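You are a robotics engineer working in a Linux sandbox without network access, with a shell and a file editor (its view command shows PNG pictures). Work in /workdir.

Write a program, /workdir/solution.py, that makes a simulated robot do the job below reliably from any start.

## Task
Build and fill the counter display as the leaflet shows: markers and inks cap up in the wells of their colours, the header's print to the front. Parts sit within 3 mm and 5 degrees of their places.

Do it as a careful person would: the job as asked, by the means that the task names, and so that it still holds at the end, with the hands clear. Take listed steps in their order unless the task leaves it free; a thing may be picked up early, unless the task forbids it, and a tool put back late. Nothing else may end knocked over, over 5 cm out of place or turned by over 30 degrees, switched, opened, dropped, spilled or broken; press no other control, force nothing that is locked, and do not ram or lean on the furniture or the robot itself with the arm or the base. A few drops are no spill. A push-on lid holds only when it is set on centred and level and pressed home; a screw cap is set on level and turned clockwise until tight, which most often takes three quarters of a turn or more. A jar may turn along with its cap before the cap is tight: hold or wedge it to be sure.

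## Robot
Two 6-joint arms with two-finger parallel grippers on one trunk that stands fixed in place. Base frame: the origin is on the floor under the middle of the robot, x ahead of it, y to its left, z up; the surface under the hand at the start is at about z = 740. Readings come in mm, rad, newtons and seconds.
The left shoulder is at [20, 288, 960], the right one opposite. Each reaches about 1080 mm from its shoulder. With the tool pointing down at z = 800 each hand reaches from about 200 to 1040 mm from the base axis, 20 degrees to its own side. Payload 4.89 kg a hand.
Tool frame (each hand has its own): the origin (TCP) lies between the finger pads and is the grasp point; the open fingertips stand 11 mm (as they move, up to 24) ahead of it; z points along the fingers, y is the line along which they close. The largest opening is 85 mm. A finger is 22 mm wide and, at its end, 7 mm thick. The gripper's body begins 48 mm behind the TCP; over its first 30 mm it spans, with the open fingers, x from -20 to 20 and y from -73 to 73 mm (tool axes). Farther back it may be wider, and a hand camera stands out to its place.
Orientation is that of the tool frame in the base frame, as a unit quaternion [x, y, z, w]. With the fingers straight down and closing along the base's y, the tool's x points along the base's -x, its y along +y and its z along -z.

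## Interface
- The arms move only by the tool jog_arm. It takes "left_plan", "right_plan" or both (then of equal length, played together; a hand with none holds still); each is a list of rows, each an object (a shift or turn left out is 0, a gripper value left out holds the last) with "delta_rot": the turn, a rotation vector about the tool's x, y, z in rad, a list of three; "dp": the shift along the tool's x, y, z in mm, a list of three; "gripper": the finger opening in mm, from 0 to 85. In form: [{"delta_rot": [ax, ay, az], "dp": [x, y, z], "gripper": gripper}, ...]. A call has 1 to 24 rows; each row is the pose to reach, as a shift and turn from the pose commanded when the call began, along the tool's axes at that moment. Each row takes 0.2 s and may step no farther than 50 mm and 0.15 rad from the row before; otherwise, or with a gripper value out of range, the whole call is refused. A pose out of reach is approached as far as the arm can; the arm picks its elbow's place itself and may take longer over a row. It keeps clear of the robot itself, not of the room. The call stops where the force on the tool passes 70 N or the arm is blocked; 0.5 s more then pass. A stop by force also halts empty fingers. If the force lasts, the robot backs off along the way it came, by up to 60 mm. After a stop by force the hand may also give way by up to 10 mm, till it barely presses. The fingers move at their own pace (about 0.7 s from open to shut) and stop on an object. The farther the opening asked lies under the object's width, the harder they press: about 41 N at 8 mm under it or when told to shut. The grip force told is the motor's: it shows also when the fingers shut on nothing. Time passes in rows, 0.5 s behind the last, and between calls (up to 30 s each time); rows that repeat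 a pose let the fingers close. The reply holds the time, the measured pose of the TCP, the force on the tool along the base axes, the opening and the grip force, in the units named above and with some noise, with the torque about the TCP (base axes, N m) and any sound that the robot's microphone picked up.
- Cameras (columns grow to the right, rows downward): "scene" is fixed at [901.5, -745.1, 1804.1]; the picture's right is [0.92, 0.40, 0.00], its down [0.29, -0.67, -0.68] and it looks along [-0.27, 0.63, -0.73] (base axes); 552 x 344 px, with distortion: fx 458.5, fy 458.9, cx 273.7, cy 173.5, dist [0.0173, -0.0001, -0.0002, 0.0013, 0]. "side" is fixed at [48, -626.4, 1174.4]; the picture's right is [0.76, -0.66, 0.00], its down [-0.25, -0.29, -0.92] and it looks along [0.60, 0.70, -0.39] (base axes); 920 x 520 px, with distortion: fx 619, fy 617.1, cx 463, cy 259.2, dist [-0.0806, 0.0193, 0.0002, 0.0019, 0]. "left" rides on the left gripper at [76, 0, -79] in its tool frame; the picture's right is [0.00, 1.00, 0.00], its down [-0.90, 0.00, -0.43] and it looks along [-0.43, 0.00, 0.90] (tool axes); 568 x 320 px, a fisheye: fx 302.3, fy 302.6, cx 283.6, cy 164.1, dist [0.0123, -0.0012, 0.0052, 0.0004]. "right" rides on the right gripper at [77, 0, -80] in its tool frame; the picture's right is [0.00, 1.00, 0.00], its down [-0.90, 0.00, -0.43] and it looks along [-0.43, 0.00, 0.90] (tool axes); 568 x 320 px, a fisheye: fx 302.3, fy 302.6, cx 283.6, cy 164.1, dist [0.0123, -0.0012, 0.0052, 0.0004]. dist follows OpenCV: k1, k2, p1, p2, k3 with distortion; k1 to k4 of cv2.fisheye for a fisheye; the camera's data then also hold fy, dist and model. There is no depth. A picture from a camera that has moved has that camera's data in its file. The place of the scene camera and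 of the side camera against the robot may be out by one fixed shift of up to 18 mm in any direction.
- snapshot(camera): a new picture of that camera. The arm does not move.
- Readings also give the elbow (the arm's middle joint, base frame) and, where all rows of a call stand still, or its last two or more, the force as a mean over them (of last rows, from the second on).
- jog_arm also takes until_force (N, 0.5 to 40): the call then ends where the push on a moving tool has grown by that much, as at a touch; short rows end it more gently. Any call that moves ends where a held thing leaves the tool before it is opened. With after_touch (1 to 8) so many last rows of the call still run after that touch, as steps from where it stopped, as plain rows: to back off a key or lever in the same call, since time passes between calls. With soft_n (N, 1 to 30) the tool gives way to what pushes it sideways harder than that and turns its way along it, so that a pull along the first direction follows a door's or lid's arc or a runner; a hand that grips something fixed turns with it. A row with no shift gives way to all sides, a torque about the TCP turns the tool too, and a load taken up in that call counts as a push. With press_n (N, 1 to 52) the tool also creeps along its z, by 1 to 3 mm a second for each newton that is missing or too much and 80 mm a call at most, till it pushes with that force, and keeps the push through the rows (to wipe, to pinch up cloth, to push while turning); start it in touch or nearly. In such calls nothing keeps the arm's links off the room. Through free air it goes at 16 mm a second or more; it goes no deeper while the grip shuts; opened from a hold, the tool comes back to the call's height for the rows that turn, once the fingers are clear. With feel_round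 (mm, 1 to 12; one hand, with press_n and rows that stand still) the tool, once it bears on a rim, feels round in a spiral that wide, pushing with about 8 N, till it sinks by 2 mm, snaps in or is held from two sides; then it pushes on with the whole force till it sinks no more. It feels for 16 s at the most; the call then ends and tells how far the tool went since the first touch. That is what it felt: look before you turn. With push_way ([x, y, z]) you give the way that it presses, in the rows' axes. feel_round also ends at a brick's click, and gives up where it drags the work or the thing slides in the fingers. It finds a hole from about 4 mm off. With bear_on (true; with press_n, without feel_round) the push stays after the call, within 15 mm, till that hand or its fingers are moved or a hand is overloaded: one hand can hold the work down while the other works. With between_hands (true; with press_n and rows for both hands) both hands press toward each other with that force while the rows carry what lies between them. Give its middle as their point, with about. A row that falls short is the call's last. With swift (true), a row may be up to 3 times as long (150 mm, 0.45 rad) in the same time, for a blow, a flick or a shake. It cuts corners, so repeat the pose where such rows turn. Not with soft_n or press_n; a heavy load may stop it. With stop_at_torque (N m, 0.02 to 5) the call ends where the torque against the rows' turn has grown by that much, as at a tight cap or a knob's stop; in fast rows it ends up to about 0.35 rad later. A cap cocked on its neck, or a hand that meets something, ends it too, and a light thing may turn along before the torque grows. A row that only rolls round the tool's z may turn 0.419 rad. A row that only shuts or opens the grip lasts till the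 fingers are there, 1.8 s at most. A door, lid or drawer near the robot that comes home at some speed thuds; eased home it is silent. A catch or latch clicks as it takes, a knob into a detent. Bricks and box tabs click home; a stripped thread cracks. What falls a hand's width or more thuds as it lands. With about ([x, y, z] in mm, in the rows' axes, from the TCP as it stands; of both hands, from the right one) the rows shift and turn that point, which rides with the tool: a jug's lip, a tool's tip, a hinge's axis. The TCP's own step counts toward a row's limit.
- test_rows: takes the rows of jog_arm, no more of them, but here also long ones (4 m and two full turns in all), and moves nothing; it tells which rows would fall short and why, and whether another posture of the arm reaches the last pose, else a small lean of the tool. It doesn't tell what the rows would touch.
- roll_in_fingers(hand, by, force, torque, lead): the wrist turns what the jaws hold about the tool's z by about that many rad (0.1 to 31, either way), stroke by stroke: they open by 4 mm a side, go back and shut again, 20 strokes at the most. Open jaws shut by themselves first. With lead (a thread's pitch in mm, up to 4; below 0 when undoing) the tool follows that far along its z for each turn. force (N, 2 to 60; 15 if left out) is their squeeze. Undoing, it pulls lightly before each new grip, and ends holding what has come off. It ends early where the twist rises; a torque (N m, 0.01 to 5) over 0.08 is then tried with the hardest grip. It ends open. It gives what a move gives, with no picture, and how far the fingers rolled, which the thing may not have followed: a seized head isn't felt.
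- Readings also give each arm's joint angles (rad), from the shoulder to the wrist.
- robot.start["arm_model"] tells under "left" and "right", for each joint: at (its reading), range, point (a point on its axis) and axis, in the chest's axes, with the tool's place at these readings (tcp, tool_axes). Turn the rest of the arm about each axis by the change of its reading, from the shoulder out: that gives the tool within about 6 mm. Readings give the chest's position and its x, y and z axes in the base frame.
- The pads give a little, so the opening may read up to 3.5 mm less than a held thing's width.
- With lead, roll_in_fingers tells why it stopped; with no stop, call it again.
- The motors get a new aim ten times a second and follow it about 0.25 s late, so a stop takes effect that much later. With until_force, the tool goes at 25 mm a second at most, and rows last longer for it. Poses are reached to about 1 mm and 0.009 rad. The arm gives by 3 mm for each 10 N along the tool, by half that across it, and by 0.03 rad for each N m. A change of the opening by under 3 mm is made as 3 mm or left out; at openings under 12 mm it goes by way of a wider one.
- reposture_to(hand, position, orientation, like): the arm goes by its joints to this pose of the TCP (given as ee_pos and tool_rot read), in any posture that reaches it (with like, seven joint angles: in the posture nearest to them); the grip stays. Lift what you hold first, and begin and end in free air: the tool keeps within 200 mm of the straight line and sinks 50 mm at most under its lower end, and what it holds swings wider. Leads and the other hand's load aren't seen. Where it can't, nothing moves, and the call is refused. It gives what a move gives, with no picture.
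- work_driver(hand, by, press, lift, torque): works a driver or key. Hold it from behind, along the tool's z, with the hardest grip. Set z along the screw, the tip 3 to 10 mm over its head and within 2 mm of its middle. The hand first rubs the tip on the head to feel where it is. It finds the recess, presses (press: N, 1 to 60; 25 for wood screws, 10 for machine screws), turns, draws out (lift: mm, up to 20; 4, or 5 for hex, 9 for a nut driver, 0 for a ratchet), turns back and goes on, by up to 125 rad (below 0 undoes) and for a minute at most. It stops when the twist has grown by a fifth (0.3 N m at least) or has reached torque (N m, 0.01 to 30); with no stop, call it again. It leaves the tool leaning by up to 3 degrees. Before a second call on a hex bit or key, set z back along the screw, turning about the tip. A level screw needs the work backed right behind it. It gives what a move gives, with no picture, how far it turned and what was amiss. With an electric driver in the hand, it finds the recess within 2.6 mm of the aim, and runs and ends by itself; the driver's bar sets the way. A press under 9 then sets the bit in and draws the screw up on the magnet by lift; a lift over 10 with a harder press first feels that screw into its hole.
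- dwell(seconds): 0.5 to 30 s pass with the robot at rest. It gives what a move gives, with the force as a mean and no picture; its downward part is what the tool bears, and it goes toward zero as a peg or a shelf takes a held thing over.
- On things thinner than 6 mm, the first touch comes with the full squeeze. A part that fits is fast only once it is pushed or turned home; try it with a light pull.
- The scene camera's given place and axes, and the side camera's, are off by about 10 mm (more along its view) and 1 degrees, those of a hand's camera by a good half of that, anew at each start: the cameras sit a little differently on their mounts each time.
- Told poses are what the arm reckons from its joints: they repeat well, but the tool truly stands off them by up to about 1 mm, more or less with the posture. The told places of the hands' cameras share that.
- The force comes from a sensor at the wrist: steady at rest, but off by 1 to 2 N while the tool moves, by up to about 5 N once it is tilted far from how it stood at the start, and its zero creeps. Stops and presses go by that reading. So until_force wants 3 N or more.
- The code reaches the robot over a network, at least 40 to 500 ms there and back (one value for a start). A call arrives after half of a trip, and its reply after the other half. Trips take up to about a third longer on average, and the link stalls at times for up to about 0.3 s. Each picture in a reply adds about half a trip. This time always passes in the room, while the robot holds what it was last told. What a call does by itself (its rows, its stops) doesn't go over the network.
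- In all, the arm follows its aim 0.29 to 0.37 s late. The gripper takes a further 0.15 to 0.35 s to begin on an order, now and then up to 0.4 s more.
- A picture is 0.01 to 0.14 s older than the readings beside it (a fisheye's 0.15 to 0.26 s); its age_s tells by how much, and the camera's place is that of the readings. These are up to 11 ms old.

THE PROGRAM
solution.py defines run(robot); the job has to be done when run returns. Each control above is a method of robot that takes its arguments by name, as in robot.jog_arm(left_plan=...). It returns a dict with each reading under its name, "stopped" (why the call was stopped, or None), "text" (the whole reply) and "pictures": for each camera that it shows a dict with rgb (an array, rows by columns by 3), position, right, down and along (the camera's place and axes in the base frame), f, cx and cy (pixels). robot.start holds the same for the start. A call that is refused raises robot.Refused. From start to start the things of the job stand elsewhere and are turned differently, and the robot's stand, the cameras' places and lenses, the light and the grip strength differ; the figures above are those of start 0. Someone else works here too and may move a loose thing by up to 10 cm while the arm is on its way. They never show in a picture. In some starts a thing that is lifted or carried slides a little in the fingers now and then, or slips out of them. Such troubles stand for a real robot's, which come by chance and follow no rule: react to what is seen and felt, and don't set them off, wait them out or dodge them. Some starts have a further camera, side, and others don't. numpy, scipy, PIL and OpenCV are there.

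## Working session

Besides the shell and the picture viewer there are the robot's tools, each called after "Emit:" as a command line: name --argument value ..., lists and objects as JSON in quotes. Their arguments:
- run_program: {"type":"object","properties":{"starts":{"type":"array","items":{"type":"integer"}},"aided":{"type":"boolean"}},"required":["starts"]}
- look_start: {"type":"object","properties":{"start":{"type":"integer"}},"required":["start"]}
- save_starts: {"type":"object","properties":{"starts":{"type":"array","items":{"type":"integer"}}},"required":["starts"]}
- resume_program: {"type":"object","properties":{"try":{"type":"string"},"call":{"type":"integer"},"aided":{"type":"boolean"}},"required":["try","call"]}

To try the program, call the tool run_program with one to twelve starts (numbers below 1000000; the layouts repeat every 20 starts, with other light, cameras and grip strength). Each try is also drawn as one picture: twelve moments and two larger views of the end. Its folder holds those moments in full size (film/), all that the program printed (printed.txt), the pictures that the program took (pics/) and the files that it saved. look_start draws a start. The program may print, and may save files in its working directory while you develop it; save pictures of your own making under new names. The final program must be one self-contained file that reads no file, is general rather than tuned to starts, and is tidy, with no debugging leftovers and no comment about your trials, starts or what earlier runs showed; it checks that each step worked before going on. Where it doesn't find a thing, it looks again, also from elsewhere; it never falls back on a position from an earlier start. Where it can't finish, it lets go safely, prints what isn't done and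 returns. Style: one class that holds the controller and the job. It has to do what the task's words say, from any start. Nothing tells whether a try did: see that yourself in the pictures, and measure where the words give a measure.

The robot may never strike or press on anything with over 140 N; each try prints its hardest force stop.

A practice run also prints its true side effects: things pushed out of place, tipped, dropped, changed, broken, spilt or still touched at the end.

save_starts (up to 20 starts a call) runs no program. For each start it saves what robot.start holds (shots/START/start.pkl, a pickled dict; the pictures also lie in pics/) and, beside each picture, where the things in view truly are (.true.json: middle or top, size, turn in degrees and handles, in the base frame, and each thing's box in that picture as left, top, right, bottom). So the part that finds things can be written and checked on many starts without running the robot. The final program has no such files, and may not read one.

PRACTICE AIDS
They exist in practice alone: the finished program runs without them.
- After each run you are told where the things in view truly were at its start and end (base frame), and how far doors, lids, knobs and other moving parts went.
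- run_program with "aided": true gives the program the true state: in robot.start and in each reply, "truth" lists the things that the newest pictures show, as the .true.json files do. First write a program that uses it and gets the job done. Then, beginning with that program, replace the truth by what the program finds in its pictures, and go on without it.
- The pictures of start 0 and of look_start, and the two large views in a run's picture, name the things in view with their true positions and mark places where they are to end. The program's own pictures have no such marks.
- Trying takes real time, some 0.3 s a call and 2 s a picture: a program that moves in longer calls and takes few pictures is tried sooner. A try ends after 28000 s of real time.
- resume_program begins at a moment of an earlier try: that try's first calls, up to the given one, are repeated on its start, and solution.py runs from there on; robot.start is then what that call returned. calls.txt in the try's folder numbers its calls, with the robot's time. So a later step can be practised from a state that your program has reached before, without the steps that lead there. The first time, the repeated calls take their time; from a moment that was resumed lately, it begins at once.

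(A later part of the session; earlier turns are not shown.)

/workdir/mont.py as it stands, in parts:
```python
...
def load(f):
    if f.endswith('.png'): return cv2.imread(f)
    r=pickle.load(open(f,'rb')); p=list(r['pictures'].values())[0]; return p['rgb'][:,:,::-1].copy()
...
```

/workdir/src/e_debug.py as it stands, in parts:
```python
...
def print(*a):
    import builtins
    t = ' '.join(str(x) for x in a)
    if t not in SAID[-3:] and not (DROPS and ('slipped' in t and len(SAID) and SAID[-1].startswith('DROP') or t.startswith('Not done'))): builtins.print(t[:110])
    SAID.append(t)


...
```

Emit:
run_program --starts '[1032,1033,1034,1035,1036,1037,1038,1039]' --aided true

```text
start 1032: the program ran to its end; ended at 2051 s after 932 calls; force stops 0; side effects: none; picture: runs/026_start1032/film.png
truly, at the start (base frame, mm): white display base middle [483.0, 57.0, 752.0], turned -48.0 degrees; teal side cheek middle [570.0, 395.0, 783.0], turned -90.0 degrees; teal side cheek middle [570.0, 305.0, 783.0], turned -90.0 degrees; printed header board middle [618.0, 350.0, 844.0], turned -90.0 degrees; teal marker bridge middle [430.0, 355.0, 759.0], turned -90.0 degrees; black refill marker middle [612.0, -240.0, 811.0], turned -90.0 degrees; blue refill marker middle [557.0, -295.0, 811.0], turned -90.0 degrees; green refill marker middle [557.0, -185.0, 811.0], turned -90.0 degrees; orange refill marker middle [612.0, -295.0, 811.0], turned -90.0 degrees; red refill marker middle [612.0, -185.0, 811.0], turned -90.0 degrees; purple refill marker middle [557.0, -240.0, 811.0], turned -90.0 degrees; black ink refill middle [445.0, -274.0, 777.0], turned -97.0 degrees; blue ink refill middle [460.0, -155.0, 777.0], turned -97.0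 degrees; red ink refill middle [453.0, -214.0, 777.0], turned -97.0 degrees; ink bottle tray middle [453.0, -214.0, 746.0], turned -97.0 degrees; leaflet middle [795.0, 29.0, 873.0], turned -88.0 degrees
truly, at the end (base frame, mm): white display base middle [483.0, 57.0, 752.0], turned -49.0 degrees; teal side cheek middle [585.0, 325.0, 787.0], turned -103.0 degrees; teal side cheek middle [415.0, 149.0, 785.0], turned 42.0 degrees; printed header board middle [618.0, 350.0, 844.0], turned -90.0 degrees; teal marker bridge middle [430.0, 355.0, 759.0], turned -90.0 degrees; black refill marker middle [612.0, -240.0, 811.0], turned -90.0 degrees; blue refill marker middle [557.0, -295.0, 811.0], turned -90.0 degrees; green refill marker middle [557.0, -185.0, 811.0], turned -90.0 degrees; orange refill marker middle [612.0, -295.0, 811.0], turned -90.0 degrees; red refill marker middle [612.0, -185.0, 811.0], turned -90.0 degrees; purple refill marker middle [557.0, -240.0, 811.0], turned -90.0 degrees; black ink refill middle [473.0, -135.0, 760.0], turned -94.0 degrees; blue ink refill middle [453.0, 31.0, 779.0], turned -109.0 degrees; red ink refill middle [493.0, -14.0, 779.0], turned 122.0 degrees; ink bottle tray middle [452.0, -216.0, 746.0], turned -97.0 degrees
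DROP first cheek
first cheek tries 9 layout standup
DROP second cheek
second cheek: there is no room to take hold of it
GAVE UP second cheek
DROP black ink
black ink: it is not where it was
black ink: it slipped out of the fingers
GAVE UP black ink
blue ink: it is not where it was
DROP blue ink
DROP red ink
red ink tries 3 layout standup slid9 slid8

start 1033: the program ran to its end; ended at 2887 s after 1324 calls; force stops 0; side effects: display red ink on the floor; picture: runs/026_start1033/film.png
truly, at the start (base frame, mm): white display base middle [528.0, -33.0, 752.0], turned -5.0 degrees; teal side cheek middle [620.0, 395.0, 783.0], turned -90.0 degrees; teal side cheek middle [620.0, 305.0, 783.0], turned -90.0 degrees; printed header board middle [668.0, 350.0, 844.0], turned -90.0 degrees; teal marker bridge middle [480.0, 355.0, 759.0], turned -90.0 degrees; black refill marker middle [662.0, -240.0, 811.0], turned -90.0 degrees; blue refill marker middle [607.0, -295.0, 811.0], turned -90.0 degrees; green refill marker middle [607.0, -185.0, 811.0], turned -90.0 degrees; orange refill marker middle [662.0, -295.0, 811.0], turned -90.0 degrees; red refill marker middle [662.0, -185.0, 811.0], turned -90.0 degrees; purple refill marker middle [607.0, -240.0, 811.0], turned -90.0 degrees; black ink refill middle [527.0, -328.0, 777.0], turned -75.0 degrees; blue ink refill middle [495.0, -212.0, 777.0], turned -75.0 degrees; red ink refill middle [511.0, -270.0, 777.0], turned -75.0 degrees; leaflet middle [806.0, 136.0, 873.0], turned -87.0 degrees; ink bottle tray middle [511.0, -270.0, 746.0], turned -75.0 degrees
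truly, at the end (base frame, mm): white display base middle [528.0, -33.0, 752.0], turned -5.0 degrees; teal side cheek middle [643.0, -33.0, 785.0], turned -95.0 degrees; teal side cheek middle [415.0, -12.0, 785.0], turned -95.0 degrees; printed header board middle [668.0, 350.0, 844.0], turned -90.0 degrees; teal marker bridge middle [480.0, 355.0, 759.0], turned -90.0 degrees; black refill marker middle [662.0, -240.0, 811.0], turned -90.0 degrees; blue refill marker middle [607.0, -295.0, 811.0], turned -90.0 degrees; green refill marker middle [607.0, -185.0, 811.0], turned -90.0 degrees; orange refill marker middle [662.0, -295.0, 811.0], turned -90.0 degrees; red refill marker middle [662.0, -185.0, 811.0], turned -90.0 degrees; purple refill marker middle [607.0, -240.0, 811.0], turned -90.0 degrees; black ink refill middle [464.0, -67.0, 779.0], turned -126.0 degrees; blue ink refill middle [513.0, -215.0, 760.0], turned 119.0 degrees; red ink refill middle [222.0, -163.0, 15.0], turned -79.0 degrees; ink bottle tray middle [511.0, -270.0, 746.0], turned -75.0 degrees
DROP first cheek
first cheek tries 3 layout standup slid3 slid4
DROP second cheek
second cheek tries 8 layout standup layout standup layout standup standup
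DROP black ink
DROP blue ink
blue ink: it is not where it was
blue ink: the fingers met something
GAVE UP blue ink
DROP red ink
red ink: the red ink is not to be seen
GAVE UP red ink

start 1034: the program ran to its end; ended at 2269 s after 1042 calls; force stops 0; side effects: none; picture: runs/026_start1034/film.png
truly, at the start (base frame, mm): white display base middle [555.0, -39.0, 752.0], turned 126.0 degrees; teal side cheek middle [570.0, 295.0, 783.0], turned -90.0 degrees; teal side cheek middle [570.0, 205.0, 783.0], turned -90.0 degrees; printed header board middle [618.0, 250.0, 844.0], turned -90.0 degrees; teal marker bridge middle [430.0, 255.0, 759.0], turned -90.0 degrees; black refill marker middle [613.0, -340.0, 811.0], turned -90.0 degrees; blue refill marker middle [558.0, -395.0, 811.0], turned -90.0 degrees; green refill marker middle [558.0, -285.0, 811.0], turned -90.0 degrees; orange refill marker middle [613.0, -395.0, 811.0], turned -90.0 degrees; red refill marker middle [613.0, -285.0, 811.0], turned -90.0 degrees; purple refill marker middle [558.0, -340.0, 811.0], turned -90.0 degrees; black ink refill middle [364.0, -384.0, 777.0], turned -91.0 degrees; blue ink refill middle [366.0, -264.0, 777.0], turned -91.0 degrees; red ink refill middle [365.0, -324.0, 777.0], turned -91.0 degrees; leaflet middle [855.0, -60.0, 873.0], turned -94.0 degrees; ink bottle tray middle [365.0, -324.0, 746.0], turned -91.0 degrees
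truly, at the end (base frame, mm): white display base middle [555.0, -39.0, 752.0], turned 126.0 degrees; teal side cheek middle [614.0, -138.0, 785.0], turned -144.0 degrees; teal side cheek middle [528.0, 209.0, 743.0], turned -4.0 degrees; printed header board middle [622.0, 250.0, 844.0], turned -90.0 degrees; teal marker bridge middle [430.0, 255.0, 759.0], turned -90.0 degrees; black refill marker middle [613.0, -340.0, 811.0], turned -90.0 degrees; blue refill marker middle [558.0, -395.0, 811.0], turned -90.0 degrees; green refill marker middle [558.0, -285.0, 811.0], turned -90.0 degrees; orange refill marker middle [613.0, -395.0, 811.0], turned -90.0 degrees; red refill marker middle [613.0, -285.0, 811.0], turned -90.0 degrees; purple refill marker middle [558.0, -340.0, 811.0], turned -90.0 degrees; black ink refill middle [623.0, -64.0, 779.0], turned 108.0 degrees; blue ink refill middle [587.0, -16.0, 779.0], turned 120.0 degrees; red ink refill middle [552.0, 33.0, 779.0], turned -34.0 degrees; ink bottle tray middle [365.0, -324.0, 746.0], turned -91.0 degrees
DROP first cheek
first cheek tries 5 layout standup layout standup
DROP second cheek
second cheek: the fingers met something
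GAVE UP second cheek
DROP black ink
black ink tries 3 layout standup
DROP blue ink
blue ink tries 3 layout standup
DROP red ink
red ink tries 2 standup

start 1035: the program ran to its end; ended at 1610 s after 802 calls; force stops 0; side effects: none; picture: runs/026_start1035/film.png
truly, at the start (base frame, mm): white display base middle [500.0, 47.0, 752.0], turned 45.0 degrees; teal side cheek middle [570.0, 395.0, 783.0], turned -90.0 degrees; teal side cheek middle [570.0, 305.0, 783.0], turned -90.0 degrees; printed header board middle [618.0, 350.0, 844.0], turned -90.0 degrees; teal marker bridge middle [430.0, 355.0, 759.0], turned -90.0 degrees; black refill marker middle [613.0, -240.0, 811.0], turned -90.0 degrees; blue refill marker middle [558.0, -295.0, 811.0], turned -90.0 degrees; green refill marker middle [558.0, -185.0, 811.0], turned -90.0 degrees; orange refill marker middle [613.0, -295.0, 811.0], turned -90.0 degrees; red refill marker middle [613.0, -185.0, 811.0], turned -90.0 degrees; purple refill marker middle [558.0, -240.0, 811.0], turned -90.0 degrees; black ink refill middle [386.0, -315.0, 777.0], turned -112.0 degrees; blue ink refill middle [431.0, -204.0, 777.0], turned -112.0 degrees; red ink refill middle [409.0, -260.0, 777.0], turned -112.0 degrees; leaflet middle [804.0, 68.0, 873.0], turned -102.0 degrees; ink bottle tray middle [409.0, -260.0, 746.0], turned -112.0 degrees
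truly, at the end (base frame, mm): white display base middle [499.0, 47.0, 752.0], turned 45.0 degrees; teal side cheek middle [413.0, -28.0, 785.0], turned -45.0 degrees; teal side cheek middle [572.0, 135.0, 785.0], turned 135.0 degrees; printed header board middle [618.0, 350.0, 844.0], turned -90.0 degrees; teal marker bridge middle [430.0, 355.0, 759.0], turned -90.0 degrees; black refill marker middle [613.0, -240.0, 811.0], turned -90.0 degrees; blue refill marker middle [558.0, -295.0, 811.0], turned -90.0 degrees; green refill marker middle [558.0, -185.0, 811.0], turned -90.0 degrees; orange refill marker middle [613.0, -295.0, 811.0], turned -90.0 degrees; red refill marker middle [613.0, -185.0, 811.0], turned -90.0 degrees; purple refill marker middle [558.0, -240.0, 811.0], turned -90.0 degrees; black ink refill middle [485.0, -24.0, 779.0], turned 177.0 degrees; blue ink refill middle [528.0, 19.0, 779.0], turned -113.0 degrees; red ink refill middle [570.0, 62.0, 779.0], turned 154.0 degrees; ink bottle tray middle [415.0, -265.0, 746.0], turned -113.0 degrees
DROP first cheek
first cheek tries 4 standup slid8
DROP second cheek
second cheek: it is not where it was
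second cheek tries 3 layout standup standup slid4
DROP black ink
black ink tries 3 layout standup
DROP blue ink
blue ink tries 3 layout standup
DROP red ink
red ink tries 3 layout push2 standup

start 1036: the program ran to its end; ended at 2072 s after 1000 calls; force stops 0; side effects: none; picture: runs/026_start1036/film.png
truly, at the start (base frame, mm): white display base middle [544.0, 8.0, 752.0], turned 75.0 degrees; teal side cheek middle [520.0, 345.0, 783.0], turned -90.0 degrees; teal side cheek middle [520.0, 255.0, 783.0], turned -90.0 degrees; printed header board middle [568.0, 300.0, 844.0], turned -90.0 degrees; teal marker bridge middle [380.0, 305.0, 759.0], turned -90.0 degrees; black refill marker middle [562.0, -290.0, 811.0], turned -90.0 degrees; blue refill marker middle [507.0, -345.0, 811.0], turned -90.0 degrees; green refill marker middle [507.0, -235.0, 811.0], turned -90.0 degrees; orange refill marker middle [562.0, -345.0, 811.0], turned -90.0 degrees; red refill marker middle [562.0, -235.0, 811.0], turned -90.0 degrees; purple refill marker middle [507.0, -290.0, 811.0], turned -90.0 degrees; black ink refill middle [356.0, -344.0, 777.0], turned -120.0 degrees; blue ink refill middle [416.0, -240.0, 777.0], turned -120.0 degrees; red ink refill middle [386.0, -292.0, 777.0], turned -120.0 degrees; ink bottle tray middle [386.0, -292.0, 746.0], turned -120.0 degrees; leaflet middle [779.0, -42.0, 873.0], turned -94.0 degrees
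truly, at the end (base frame, mm): white display base middle [544.0, 8.0, 752.0], turned 75.0 degrees; teal side cheek middle [563.0, 121.0, 785.0], turned -15.0 degrees; teal side cheek middle [79.0, -158.0, 49.0], turned -54.0 degrees; printed header board middle [568.0, 300.0, 844.0], turned -90.0 degrees; teal marker bridge middle [380.0, 305.0, 759.0], turned -90.0 degrees; black refill marker middle [562.0, -290.0, 811.0], turned -90.0 degrees; blue refill marker middle [507.0, -345.0, 811.0], turned -90.0 degrees; green refill marker middle [507.0, -235.0, 811.0], turned -90.0 degrees; orange refill marker middle [562.0, -345.0, 811.0], turned -90.0 degrees; red refill marker middle [562.0, -235.0, 811.0], turned -90.0 degrees; purple refill marker middle [507.0, -290.0, 811.0], turned -90.0 degrees; black ink refill middle [567.0, -61.0, 779.0], turned 43.0 degrees; blue ink refill middle [583.0, -2.0, 779.0], turned -26.0 degrees; red ink refill middle [599.0, 57.0, 779.0], turned -52.0 degrees; ink bottle tray middle [386.0, -292.0, 746.0], turned -120.0 degrees
DROP first cheek
first cheek: there is no room to take hold of it
GAVE UP first cheek
DROP second cheek
second cheek: the fingers met something
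DROP black ink
black ink: it is not where it was
black ink tries 3 layout standup
DROP blue ink
blue ink tries 3 layout standup
DROP red ink
red ink: it is not where it was
red ink tries 4 layout standup layout layout standup

start 1037: the program ran to its end; ended at 2261 s after 1074 calls; force stops 0; side effects: none; picture: runs/026_start1037/film.png
truly, at the start (base frame, mm): white display base middle [572.0, 41.0, 752.0], turned 115.0 degrees; teal side cheek middle [570.0, 395.0, 783.0], turned -90.0 degrees; teal side cheek middle [570.0, 305.0, 783.0], turned -90.0 degrees; printed header board middle [618.0, 350.0, 844.0], turned -90.0 degrees; teal marker bridge middle [430.0, 355.0, 759.0], turned -90.0 degrees; black refill marker middle [612.0, -240.0, 811.0], turned -90.0 degrees; blue refill marker middle [557.0, -295.0, 811.0], turned -90.0 degrees; green refill marker middle [557.0, -185.0, 811.0], turned -90.0 degrees; orange refill marker middle [612.0, -295.0, 811.0], turned -90.0 degrees; red refill marker middle [612.0, -185.0, 811.0], turned -90.0 degrees; purple refill marker middle [557.0, -240.0, 811.0], turned -90.0 degrees; black ink refill middle [448.0, -310.0, 777.0], turned -88.0 degrees; blue ink refill middle [444.0, -190.0, 777.0], turned -88.0 degrees; red ink refill middle [446.0, -250.0, 777.0], turned -88.0 degrees; ink bottle tray middle [446.0, -250.0, 746.0], turned -88.0 degrees; leaflet middle [829.0, -33.0, 873.0], turned -94.0 degrees
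truly, at the end (base frame, mm): white display base middle [572.0, 41.0, 752.0], turned 115.0 degrees; teal side cheek middle [611.0, -66.0, 785.0], turned 25.0 degrees; teal side cheek middle [515.0, 141.0, 785.0], turned -155.0 degrees; printed header board middle [618.0, 350.0, 844.0], turned -90.0 degrees; teal marker bridge middle [430.0, 355.0, 759.0], turned -90.0 degrees; black refill marker middle [612.0, -240.0, 811.0], turned -90.0 degrees; blue refill marker middle [557.0, -295.0, 811.0], turned -90.0 degrees; green refill marker middle [557.0, -185.0, 811.0], turned -90.0 degrees; orange refill marker middle [612.0, -295.0, 811.0], turned -90.0 degrees; red refill marker middle [612.0, -185.0, 811.0], turned -90.0 degrees; purple refill marker middle [557.0, -240.0, 811.0], turned -90.0 degrees; black ink refill middle [633.0, 4.0, 779.0], turned 36.0 degrees; blue ink refill middle [608.0, 58.0, 779.0], turned -59.0 degrees; red ink refill middle [552.0, -108.0, 774.0], turned -78.0 degrees; ink bottle tray middle [446.0, -250.0, 746.0], turned -88.0 degrees
DROP first cheek
first cheek tries 5 layout standup layout standup
DROP second cheek
second cheek tries 3 standup standup
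DROP black ink
DROP blue ink
blue ink tries 3 layout standup
DROP red ink
red ink: it is not where it was
GAVE UP red ink

start 1038: the program ran to its end; ended at 978 s after 484 calls; force stops 0; side effects: display cheek is still touched; picture: runs/026_start1038/film.png
truly, at the start (base frame, mm): white display base middle [452.0, 64.0, 752.0], turned -18.0 degrees; teal side cheek middle [470.0, 395.0, 783.0], turned -90.0 degrees; teal side cheek middle [470.0, 305.0, 783.0], turned -90.0 degrees; printed header board middle [518.0, 350.0, 844.0], turned -90.0 degrees; teal marker bridge middle [330.0, 355.0, 759.0], turned -90.0 degrees; black refill marker middle [512.0, -240.0, 811.0], turned -90.0 degrees; blue refill marker middle [457.0, -295.0, 811.0], turned -90.0 degrees; green refill marker middle [457.0, -185.0, 811.0], turned -90.0 degrees; orange refill marker middle [512.0, -295.0, 811.0], turned -90.0 degrees; red refill marker middle [512.0, -185.0, 811.0], turned -90.0 degrees; purple refill marker middle [457.0, -240.0, 811.0], turned -90.0 degrees; black ink refill middle [375.0, -221.0, 777.0], turned -64.0 degrees; blue ink refill middle [322.0, -113.0, 777.0], turned -64.0 degrees; red ink refill middle [348.0, -167.0, 777.0], turned -64.0 degrees; leaflet middle [732.0, -7.0, 873.0], turned -92.0 degrees; ink bottle tray middle [348.0, -167.0, 746.0], turned -64.0 degrees
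truly, at the end (base frame, mm): white display base middle [452.0, 63.0, 752.0], turned -18.0 degrees; teal side cheek middle [391.0, -430.0, 1060.0], turned -90.0 degrees; teal side cheek middle [347.0, 107.0, 785.0], turned -107.0 degrees; printed header board middle [520.0, 350.0, 844.0], turned -90.0 degrees; teal marker bridge middle [330.0, 355.0, 759.0], turned -90.0 degrees; black refill marker middle [512.0, -240.0, 811.0], turned -90.0 degrees; blue refill marker middle [457.0, -295.0, 811.0], turned -90.0 degrees; green refill marker middle [457.0, -185.0, 811.0], turned -90.0 degrees; orange refill marker middle [512.0, -295.0, 811.0], turned -90.0 degrees; red refill marker middle [512.0, -185.0, 811.0], turned -90.0 degrees; purple refill marker middle [457.0, -240.0, 811.0], turned -90.0 degrees; black ink refill middle [375.0, -221.0, 777.0], turned -64.0 degrees; blue ink refill middle [322.0, -113.0, 777.0], turned -64.0 degrees; red ink refill middle [348.0, -167.0, 777.0], turned -64.0 degrees; ink bottle tray middle [348.0, -167.0, 746.0], turned -64.0 degrees
DROP first cheek
first cheek tries 3 layout standup
DROP second cheek
second cheek: the fingers did not close on it
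second cheek: it has moved
second cheek: the right arm fell short (out of reach)
GAVE UP second cheek
Stopped: the right arm fell short (out of reach)
While clearing the hands: the right arm fell short (out of reach)

start 1039: the program ran to its end; ended at 1575 s after 714 calls; force stops 1, the hardest at 70 N; side effects: display black ink is still touched; picture: runs/026_start1039/film.png
truly, at the start (base frame, mm): white display base middle [378.0, -47.0, 752.0], turned 52.0 degrees; teal side cheek middle [470.0, 295.0, 783.0], turned -90.0 degrees; teal side cheek middle [470.0, 205.0, 783.0], turned -90.0 degrees; printed header board middle [518.0, 250.0, 844.0], turned -90.0 degrees; teal marker bridge middle [330.0, 255.0, 759.0], turned -90.0 degrees; black refill marker middle [513.0, -340.0, 811.0], turned -90.0 degrees; blue refill marker middle [458.0, -395.0, 811.0], turned -90.0 degrees; green refill marker middle [458.0, -285.0, 811.0], turned -90.0 degrees; orange refill marker middle [513.0, -395.0, 811.0], turned -90.0 degrees; red refill marker middle [513.0, -285.0, 811.0], turned -90.0 degrees; purple refill marker middle [458.0, -340.0, 811.0], turned -90.0 degrees; black ink refill middle [337.0, -429.0, 777.0], turned -104.0 degrees; blue ink refill middle [366.0, -313.0, 777.0], turned -104.0 degrees; red ink refill middle [352.0, -371.0, 777.0], turned -104.0 degrees; leaflet middle [704.0, -114.0, 873.0], turned -75.0 degrees; ink bottle tray middle [352.0, -371.0, 746.0], turned -104.0 degrees
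truly, at the end (base frame, mm): white display base middle [378.0, -47.0, 752.0], turned 52.0 degrees; teal side cheek middle [441.0, 49.0, 785.0], turned 142.0 degrees; teal side cheek middle [581.0, 19.0, 773.0], turned -99.0 degrees; printed header board middle [518.0, 250.0, 844.0], turned -90.0 degrees; teal marker bridge middle [325.0, 255.0, 759.0], turned -94.0 degrees; black refill marker middle [513.0, -340.0, 811.0], turned -90.0 degrees; blue refill marker middle [458.0, -395.0, 811.0], turned -90.0 degrees; green refill marker middle [458.0, -285.0, 811.0], turned -90.0 degrees; orange refill marker middle [513.0, -395.0, 811.0], turned -90.0 degrees; red refill marker middle [513.0, -285.0, 811.0], turned -90.0 degrees; purple refill marker middle [458.0, -340.0, 811.0], turned -90.0 degrees; black ink refill middle [383.0, -430.0, 1068.0], turned -44.0 degrees; blue ink refill middle [364.0, -309.0, 777.0], turned -107.0 degrees; red ink refill middle [347.0, -367.0, 777.0], turned -107.0 degrees; ink bottle tray middle [347.0, -367.0, 746.0], turned -107.0 degrees
DROP first cheek
first cheek: there is no room to take hold of it
first cheek: it is not where it was
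GAVE UP first cheek
DROP second cheek
second cheek: the fingers did not close on it
second cheek tries 3 layout layout layout standup
DROP black ink
black ink: it is not where it was
black ink: the right arm fell short (out of reach)
GAVE UP black ink
Stopped: the right arm fell short (out of reach)
While clearing the hands: the right arm fell short (out of reach)
```

```bash
cd /workdir && cat > t4.py <<'E'
import pickle,sys,numpy as np
np.set_printoptions(suppress=True,precision=2,linewidth=200)
from scipy.spatial.transform import Rotation as R
run,h,a,b=sys.argv[1],sys.argv[2],int(sys.argv[3]),int(sys.argv[4])
L=pickle.load(open(f'runs/{run}/log.pkl','rb'))
for i in range(a,min(b,len(L))):
    n,kw,r=L[i]
    if n=='jog_arm' and h+'_plan' in kw:
        p=kw[h+'_plan']; e=(R.from_quat(r[h+'_tool_rot'])*R.from_rotvec([0,np.pi,0])).as_euler('ZXY',degrees=True)
        print(i+1,len(p),np.round(p[-1].get('dp',[0])),np.round(r[h+'_ee_pos']),e.round(),np.array(r[h+'_joint angles']),round(r[h+'_opening']),(r['stopped'] or '')[:70])
    elif n=='test_rows' and 'every' not in r['text']: print(i+1,r['text'][:110].replace('\n',' '))
E
f(){ grep -v "search\|   base\|plan_stand_up .* None\|measure_grip\|slide\|push" runs/026_start$1/trace.txt | sed 's/\[\([0-9]*\) [0-9]*s\] */\1 /; s/first cheek//; s/second cheek//' | cut -c1-130; }; f 1038 | tail -24 | head -14; echo; f 1039 | tail -26 | head -16; python - <<'E'
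import pickle
L=pickle.load(open('/workdir/runs/026_start1039/log.pkl','rb'))
for i,(n,kw,r) in enumerate(L):
    if r.get('stopped') and 'as was asked' not in r['stopped']: print(i+1,r['stopped'][:160])
E
```

```text
315 REARRANGE  err [ 1.1 -0.9  0. ] tilt 90.0/90
337 plan_lay_out left None 9
347 plan_lay_out right [ 394. -424.  764. -115.    0.    0.] 3
347 grasp right [574. 193. 764. 118.   0.   0.] 65 part [593. 159. 743.] [-0.47  0.88  0.  ] flat True
351 follow  1 1.0 72 err [-0.2 -1.6 -0. ] tilt 90.0/90
356 follow  1 0.85 153 err [-0.7 -0.9 -0.1] tilt 90.0/90
362 follow  1 0.71 168 err [-0.5 -1.4 -0.1] tilt 90.1/90
372 touch [-0.7 -0.3  5.2] [0.6, 0.4, -0.3] 
374 CLEAR
385 REARRANGE  err [-0.5 -0.1  0. ] tilt 90.0/90
387 plan_stand_up right [ 382. -449.  785.   65.  -45.    0.]
387 grasp right [ 391. -430.  764. -115.   45.    0.] 65 part [ 410. -389.  743.] [-0.42 -0.91  0.  ] flat True
392 follow  1 0.99 68 err [-0.5  0.2  0. ] tilt 90.0/90
397 follow  1 0.9 139 err [-0.2 -0.8  0. ] tilt 90.0/90

545 CLEAR
556 REARRANGE black ink err [ 0.7 -1.7  0. ] tilt 90.0/90
568 plan_lay_out right [ 381. -484.  769.   52.    0.    0.] 3
568 grasp right [208. -89. 769.  28.   0.   0.] 46 part [225. -80. 755.] [-0.89 -0.47  0.  ] flat True
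572 follow black ink 1 0.63 47 err [ 0.3 -1.  -0. ] tilt 90.0/90
580 follow black ink 1 0.55 119 err [ 0.7 -1.   0. ] tilt 90.0/90
583 follow black ink 1 0.46 141 err [ 0.8 -0.6  0. ] tilt 90.0/90
591 touch [ 0.4 -0.1 10. ] [0.9, -0.6, 3.3] 
594 touch [ 1.4 -0.2  4.9] [0.9, -0.8, 4.0] 
596 CLEAR
607 REARRANGE black ink err [ 1.1 -1.5  0. ] tilt 90.0/90
609 plan_stand_up right [ 366. -509.  778.   51.  -45.    0.]
609 grasp right [ 373. -501.  766. -129.   45.    0.] 46 part [ 397. -471.  755.] [-0.63 -0.78  0.  ] flat True
614 follow black ink 1 0.94 76 err [ 1.5 -1.5  0. ] tilt 90.0/90
621 follow black ink 1 0.75 127 err [ 0.4 -1.6  0. ] tilt 90.0/90
624 follow black ink 1 0.66 152 err [ 0.1 -2.1 -0.1] tilt 90.0/90
312 stopped in row 1 (left hand): the force on the tool passed its limit at 70 N (the readings are from after the stop); the commanded pose is now the measured one
346 stopped in row 1 (left hand): the held thing left the tool; the commanded pose is now the measured one
```

```bash
cd /workdir && python t4.py 026_start1038 right 386 412 | cut -c1-170; echo; python t4.py 026_start1039 right 625 636 | cut -c1-170; echo;  python t4.py 026_start1039 left 300 316 | cut -c1-170; grep -v "search\|   base" runs/026_start1039/trace.txt | awk -F'[[ ]' '$2>285 && $2<315' | cut -c1-140; python - <<'E'
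import pickle
L=pickle.load(open('/workdir/runs/026_start1039/log.pkl','rb'))
print([j['range'] for j in L[0][2]['arm_model']['right']['joints']] if 'joints' in L[0][2]['arm_model']['right'] else L[0][2]['arm_model']['right'])
E
```

```text
388 1 [0] [ 378. -418. 1082.] [45.  0. 10.] [-0.3  -0.41  0.    2.03  1.54  1.73 -1.08] 65 
389 1 [0] [ 378. -418. 1082.] [45.  0. 10.] [-0.3  -0.41  0.    2.03  1.54  1.73 -1.08] 65 
390 21 [ -1. -14.  -0.] [ 388. -428. 1083.] [-83.  -0.  38.] [-0.79 -0.28  0.    1.96  1.12  1.18  0.55] 65 
391 6 [-2.  2. -1.] [ 392. -430. 1082.] [-115.    0.   45.] [-1.01 -0.5   0.    2.15  1.16  0.94  0.82] 65 
393 2 [ 0. -1.  0.] [ 391. -429. 1082.] [-115.    0.   45.] [-1.01 -0.5   0.    2.15  1.16  0.94  0.82] 65 
394 21 [-70.  -0.  71.] [ 391. -429.  982.] [-115.    0.   45.] [-1.02 -0.43  0.    2.38  1.45  0.94  0.81] 65 
395 21 [-72.  -1.  70.] [ 390. -429.  881.] [-115.   -0.   45.] [-1.02 -0.22  0.    2.56  1.84  0.94  0.83] 65 
396 15 [-49.   1.  49.] [ 391. -430.  813.] [-115.    0.   45.] [-1.02  0.04  0.    2.65  2.19  0.94  0.82] 65 
398 2 [-0.  1. -0.] [ 391. -430.  813.] [-115.    0.   45.] [-1.02  0.04  0.    2.65  2.19  0.94  0.82] 65 
399 2 [-0.  1. -0.] [ 391. -430.  813.] [-115.   -0.   45.] [-1.02  0.04  0.    2.65  2.18  0.94  0.82] 65 
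400 11 [-35.  -0.  34.] [ 391. -430.  764.] [-115.   -0.   45.] [-1.02  0.28  0.    2.68  2.45  0.94  0.82] 65 
402 1 [0] [ 391. -430.  764.] [-115.   -0.   45.] [-1.02  0.28  0.    2.68  2.45  0.94  0.81] 50 
403 1 [0] [ 391. -430.  764.] [-115.   -0.   45.] [-1.02  0.28  0.    2.68  2.45  0.94  0.81] 50 
404 10 [ 28.  -0. -28.] [ 391. -430.  804.] [-115.   -0.   45.] [-1.02  0.08  0.    2.65  2.23  0.94  0.81] 50 
405 3 [ 29.  -0. -29.] [ 391. -430.  845.] [-115.   -0.   45.] [-1.02 -0.09  0.    2.61  2.01  0.94  0.81] 50 
406 21 [-9. -0. -9.] [ 386. -441.  845.] [-9. -0. -8.] [-0.53 -0.2   0.    2.66  2.59  1.52 -0.37] 50 
407 15 [ 3. -8. -0.] [ 384. -443.  845.] [ 13.   0. -18.] [-0.72 -0.29  0.    2.78  2.67  1.31 -0.92] 50 
408 11 [ 3. -5. -1.] [ 384. -443.  845.] [ 13.   0. -18.] [-0.72 -0.29  0.    2.78  2.68  1.31 -0.92] 50 
409 11 [ 3. -5. -1.] [ 384. -443.  845.] [ 13.   0. -18.] [-0.72 -0.29  0.    2.78  2.68  1.31 -0.92] 50 
410 11 [ 3. -5. -1.] [ 384. -443.  845.] [ 13.   0. -18.] [-0.72 -0.29  0.    2.78  2.68  1.31 -0.92] 50 
411 11 [ 3. -5. -1.] [ 384. -443.  845.] [ 13.   0. -18.] [-0.72 -0.29  0.    2.78  2.68  1.31 -0.92] 50 
412 11 [ 3. -5. -1.] [ 384. -443.  845.] [ 13.   0. -18.] [-0.72 -0.29  0.    2.78  2.68  1.31 -0.92] 50 

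626 1 [0] [ 372. -501.  766.] [-129.   -0.   45.] [-1.27  0.25  0.    2.71  2.45  0.95  0.81] 30 
627 10 [ 28.  -0. -28.] [ 372. -501.  806.] [-129.   -0.   45.] [-1.28  0.04  0.    2.68  2.21  0.95  0.81] 30 
628 3 [ 23.  -0. -23.] [ 372. -501.  838.] [-128.    0.   45.] [-1.28 -0.1   0.    2.65  2.03  0.95  0.8 ] 30 
629 21 [-4.  0. -4.] [ 368. -506.  838.] [-23.  -0.  -8.] [-0.74 -0.2   0.    2.69  2.63  1.53 -0.34] 29 
630 15 [ 0. -3.  0.] [ 369. -506.  838.] [ -7.   0. -16.] [-0.87 -0.25  0.    2.78  2.74  1.38 -0.73] 29 
631 12 [ 2. -3. -1.] [ 369. -506.  838.] [ -7.   0. -16.] [-0.87 -0.25  0.    2.78  2.73  1.38 -0.73] 29 
632 12 [ 2. -3. -1.] [ 369. -506.  838.] [ -7.   0. -16.] [-0.87 -0.25  0.    2.78  2.73  1.38 -0.73] 29 
633 12 [ 2. -3. -1.] [ 369. -506.  838.] [ -7.   0. -16.] [-0.87 -0.25  0.    2.78  2.73  1.38 -0.73] 29 
634 12 [ 2. -3. -1.] [ 369. -506.  838.] [ -7.   0. -16.] [-0.87 -0.25  0.    2.78  2.73  1.38 -0.73] 29 
635 12 [ 2. -3. -1.] [ 369. -506.  838.] [ -7.   0. -16.] [-0.87 -0.25  0.    2.78  2.73  1.38 -0.73] 29 
636 21 [15. -3. 46.] [ 369. -506.  838.] [ -7.   0. -16.] [-0.87 -0.25  0.    2.78  2.73  1.38 -0.73] 29 

301 2 [ 1. -0.  0.] [ 406.  175. 1082.] [50.  0.  0.] [ 0.29 -0.21  0.    1.91  1.7   1.57  1.16] 65 
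302 2 [-0.  0. -0.] [ 406.  176. 1082.] [50. -1. -0.] [ 0.29 -0.21  0.    1.92  1.71  1.57  1.16] 65 
303 2 [ 1. -0.  0.] [ 406.  175. 1082.] [50. -1.  0.] [ 0.29 -0.21  0.    1.92  1.71  1.56  1.16] 65 
304 21 [-1.  1. 99.] [405. 176. 983.] [50. -1.  0.] [ 0.29 -0.14  0.    2.13  1.99  1.56  1.16] 65 
305 21 [-1.  0. 99.] [406. 176. 884.] [50. -0.  0.] [0.29 0.02 0.   2.27 2.29 1.57 1.16] 65 
306 15 [ 0.  1. 69.] [406. 177. 815.] [50. -0.  0.] [0.29 0.18 0.   2.35 2.53 1.57 1.16] 65 
308 2 [-0. -0. -0.] [406. 177. 815.] [50. -1.  0.] [0.28 0.18 0.   2.36 2.54 1.56 1.15] 65 
309 2 [-0. -1.  0.] [407. 176. 815.] [50. -1.  0.] [0.28 0.18 0.   2.36 2.54 1.56 1.15] 65 
310 11 [-0.  1. 49.] [406. 177. 766.] [50. -1.  0.] [0.28 0.32 0.   2.39 2.72 1.56 1.15] 65 
312 1 [0] [407. 176. 771.] [50. -1.  0.] [0.28 0.31 0.   2.38 2.7  1.56 1.15] 16 stopped in row 1 (left hand): the force on the tool passed its limit a
313 1 [0] [407. 176. 771.] [50. -1.  0.] [0.28 0.31 0.   2.38 2.7  1.56 1.15] 16 
314 19 [   2.   -4. -269.] [ 407.  177. 1039.] [50. -1.  0.] [ 0.28 -0.19  0.    2.01  1.83  1.56  1.15] 16 
316 2 [  0.  -0. -23.] [ 406.  177. 1062.] [50. -1.  0.] [ 0.28 -0.21  0.    1.97  1.77  1.56  1.15] 16 
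[289 814s] REARRANGE second cheek err [0.2 0.6 5.7] tilt 98.2/90
[289 814s]   plan_stand_up left None
[290 839s]   plan_stand_up right None
[295 839s]   plan_lay_out left [440. 377. 770. -71.   0.   0.] 5
[295 839s]   grasp left [405. 176. 768.  50.   0.   0.] 65 part [413. 185. 754.] [-0.63 -0.76 -0.14] flat False
[299 848s]    follow second cheek 1 0.87 157 err [0.6 0.4 4.9] tilt 98.2/90
[307 867s]    follow second cheek 1 0.66 196 err [1.2 1.  4.3] tilt 97.6/90
[311 872s]    follow second cheek 1 0.57 202 err [1.2 1.  4.2] tilt 97.6/90
[313 875s] CLEAR
{'at': [-0.28711, 0.19024, 0.0, 1.53153, 1.72247, 1.5701, -0.28623], 'range': [[-2.96706, 2.96706], [-1.65806, 1.95477], [0.0, 0.0], [0.03491, 2.86234], [-1.15192, 4.76475], [-2.96706, 2.96706], [-3.05433, 3.05433]], 'point': [[60.0, -420.0, 0.0], [99.1, -287.6, 0.0], [99.1, -287.6, 0.0], [139.0, -436.0, 417.3], [510.7, -545.7, 358.4], [546.7, -423.9, 358.4], [642.7, -452.2, 258.5]], 'axis': [[0.0, 0.0, 1.0], [0.2831, 0.9591, 0.0], [0.0, 0.0, 0.0], [0.2831, 0.9591, 0.0], [-0.2831, -0.9591, 0.0], [-0.9591, 0.2831, -0.0007], [0.0009, 0.0005, -1.0]], 'slides': [False, False, False, False, False, False, False], 'tcp': [642.8, -452.1, 116.4], 'tool_axes': [[-1.0, 0.0009, -0.0009], [0.0009, 1.0, 0.0005], [0.0009, 0.0005, -1.0]]}
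```

```bash
cd /workdir && f(){ grep -v "search\|   base\|plan_stand_up .* None\|measure_grip\|slide\|push\|CLEAR" | sed 's/\[\([0-9]*\) [0-9]*s\] */\1 /; s/first cheek//; s/second cheek//' | cut -c1-130; }; grep -A400 "INSTALL red ink" runs/026_start1037/trace.txt | f | sed -n 6,15p; echo; grep -A600 "INSTALL blue ink" runs/026_start1033/trace.txt | f | sed -n 6,26p; echo; cat runs/026_start1036/trace.txt | f | sed -n 6,12p;  grep -A600 "INSTALL second" runs/026_start1036/trace.txt | f | sed -n 2,14p
```

```text
713 DROP mid [ 484. -147.  910.]
730 REARRANGE red ink err [ 2.7  0.9 -3.7] tilt 92.0/37
735 plan_lay_out right [414. -56. 768. 121.  18.   0.] 2
735 grasp right [ 548. -109.  782.   19.   18.    0.] 46 part [ 524. -118.  771.] [ 0.94  0.33 -0.03] flat False
739 follow red ink 1 0.44 114 err [ 2.8  0.9 -3.8] tilt 91.9/37
743 follow red ink NONE 0.37 135 True err [ 2.8  0.9 -3.8] tilt 91.9/37
759 grasp right [ 554. -104.  791.   59.   -4.   -2.] 46 part [ 551. -113.  740.] [0.06 0.19 0.98] flat False
763 follow red ink 1 0.47 122 err [ 0.7  0.6 -1.6] tilt 11.8/37
768 follow red ink NONE 0.36 136 True err [ 0.7  0.6 -1.6] tilt 11.8/37
784 grasp right [ 555. -104.  789.   30.   -8.   -8.] 46 part [ 552. -113.  738.] [0.05 0.18 0.98] flat False

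722 DROP mid [ 502. -175.  911.]
736 REARRANGE blue ink err [-0.8 -0.7 -5. ] tilt 90.0/88
741 plan_lay_out right [ 467. -411.  767.   69.  -35.    0.] 8
741 grasp right [ 517. -177.  767.   58.  -35.    0.] 46 part [ 489. -223.  755.] [0.53 0.85 0.  ] flat True
745 follow blue ink NONE 0.0 0 False err [-0.8 -0.7 -5. ] tilt 90.0/88
755 REARRANGE blue ink err [-1.1 -1.6 -5. ] tilt 90.0/88
760 plan_lay_out right [ 521. -457.  774. -112.    0.    0.] 2
760 grasp right [ 506. -196.  773.   57.    0.    0.] 46 part [ 488. -223.  755.] [0.54 0.84 0.  ] flat True
764 follow blue ink 1 0.92 69 err [ 0.2 -0.3 -5. ] tilt 90.0/88
771 follow blue ink 1 0.52 99 err [-0.9 -1.1 -5. ] tilt 90.0/88
774 follow blue ink NONE 0.28 67 True err [-0.9 -1.1 -5. ] tilt 90.0/88
785 REARRANGE blue ink err [ 0.  -1.2 -5. ] tilt 90.0/88
790 plan_lay_out right [ 606. -447.  776. -105.   18.    0.] 2
790 grasp right [ 518. -178.  776.   57.   18.    0.] 46 part [ 489. -223.  755.] [0.54 0.84 0.  ] flat True
794 follow blue ink 1 0.84 62 err [-0.4 -1.2 -5. ] tilt 90.0/88
800 follow blue ink 1 0.61 109 err [-1.2 -1.1 -5. ] tilt 90.0/88
806 follow blue ink NONE 0.33 81 True err [-1.2 -1.1 -5. ] tilt 90.0/88
817 REARRANGE blue ink err [ 0.1 -1.1 -5. ] tilt 90.0/88
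822 plan_lay_out right [ 519. -464.  774. -112.    0.    0.] 2
822 grasp right [ 511. -189.  773.   57.    0.    0.] 46 part [ 489. -223.  755.] [0.54 0.84 0.  ] flat True
826 follow blue ink 1 0.93 70 err [-0.6 -0.6 -5. ] tilt 90.0/88

91 DROP mid [ 514.   54. 1006.]
151 REARRANGE  err [ 192.6 -534.     5.2] tilt 96.5/0
152 plan_lay_out right None 1
152 plan_lay_out left None 1
160 REARRANGE  err [ 189.1 -541.4    2.3] tilt 90.8/0
161 plan_lay_out right None 2
161 plan_lay_out left None 1
244 grasp left [521. 344. 800.   0. -10.  -0.] 64 part [521. 344. 744.] [0. 0. 1.] flat True
248 follow  1 0.97 28 err [ 2.2 -1.8  0.2] tilt 0.0/0
256 follow  1 0.96 103 err [ 1.9 -0.4  0.5] tilt 0.0/0
261 follow  1 0.95 118 err [ 2.3 -0.1  0.5] tilt 0.1/0
268 DROP mid [ 532.  280. 1035.]
284 grasp left [531. 278. 820.  21. -10.  -0.] 64 part [531. 278. 764.] [0. 0. 1.] flat True
288 follow  1 1.0 50 err [ 1.3 -1.7  1.9] tilt 0.1/0
293 follow  1 0.89 137 err [ 1.2 -0.5  1.8] tilt 0.1/0
295 touch [ 0.6  0.2 34.5] [-0.1, -0.3, 1.1] 
310 grasp left [532. 278. 817.  21. -20.  -0.] 64 part [532. 278. 761.] [0.01 0.   1.  ] flat False
314 follow  1 0.86 114 err [ 1.9 -1.8 -0.9] tilt 0.4/0
319 follow  1 0.77 212 err [ 1.9 -0.2  0.8] tilt 0.4/0
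325 follow  1 0.77 234 err [2.  0.2 1.1] tilt 0.5/0
```

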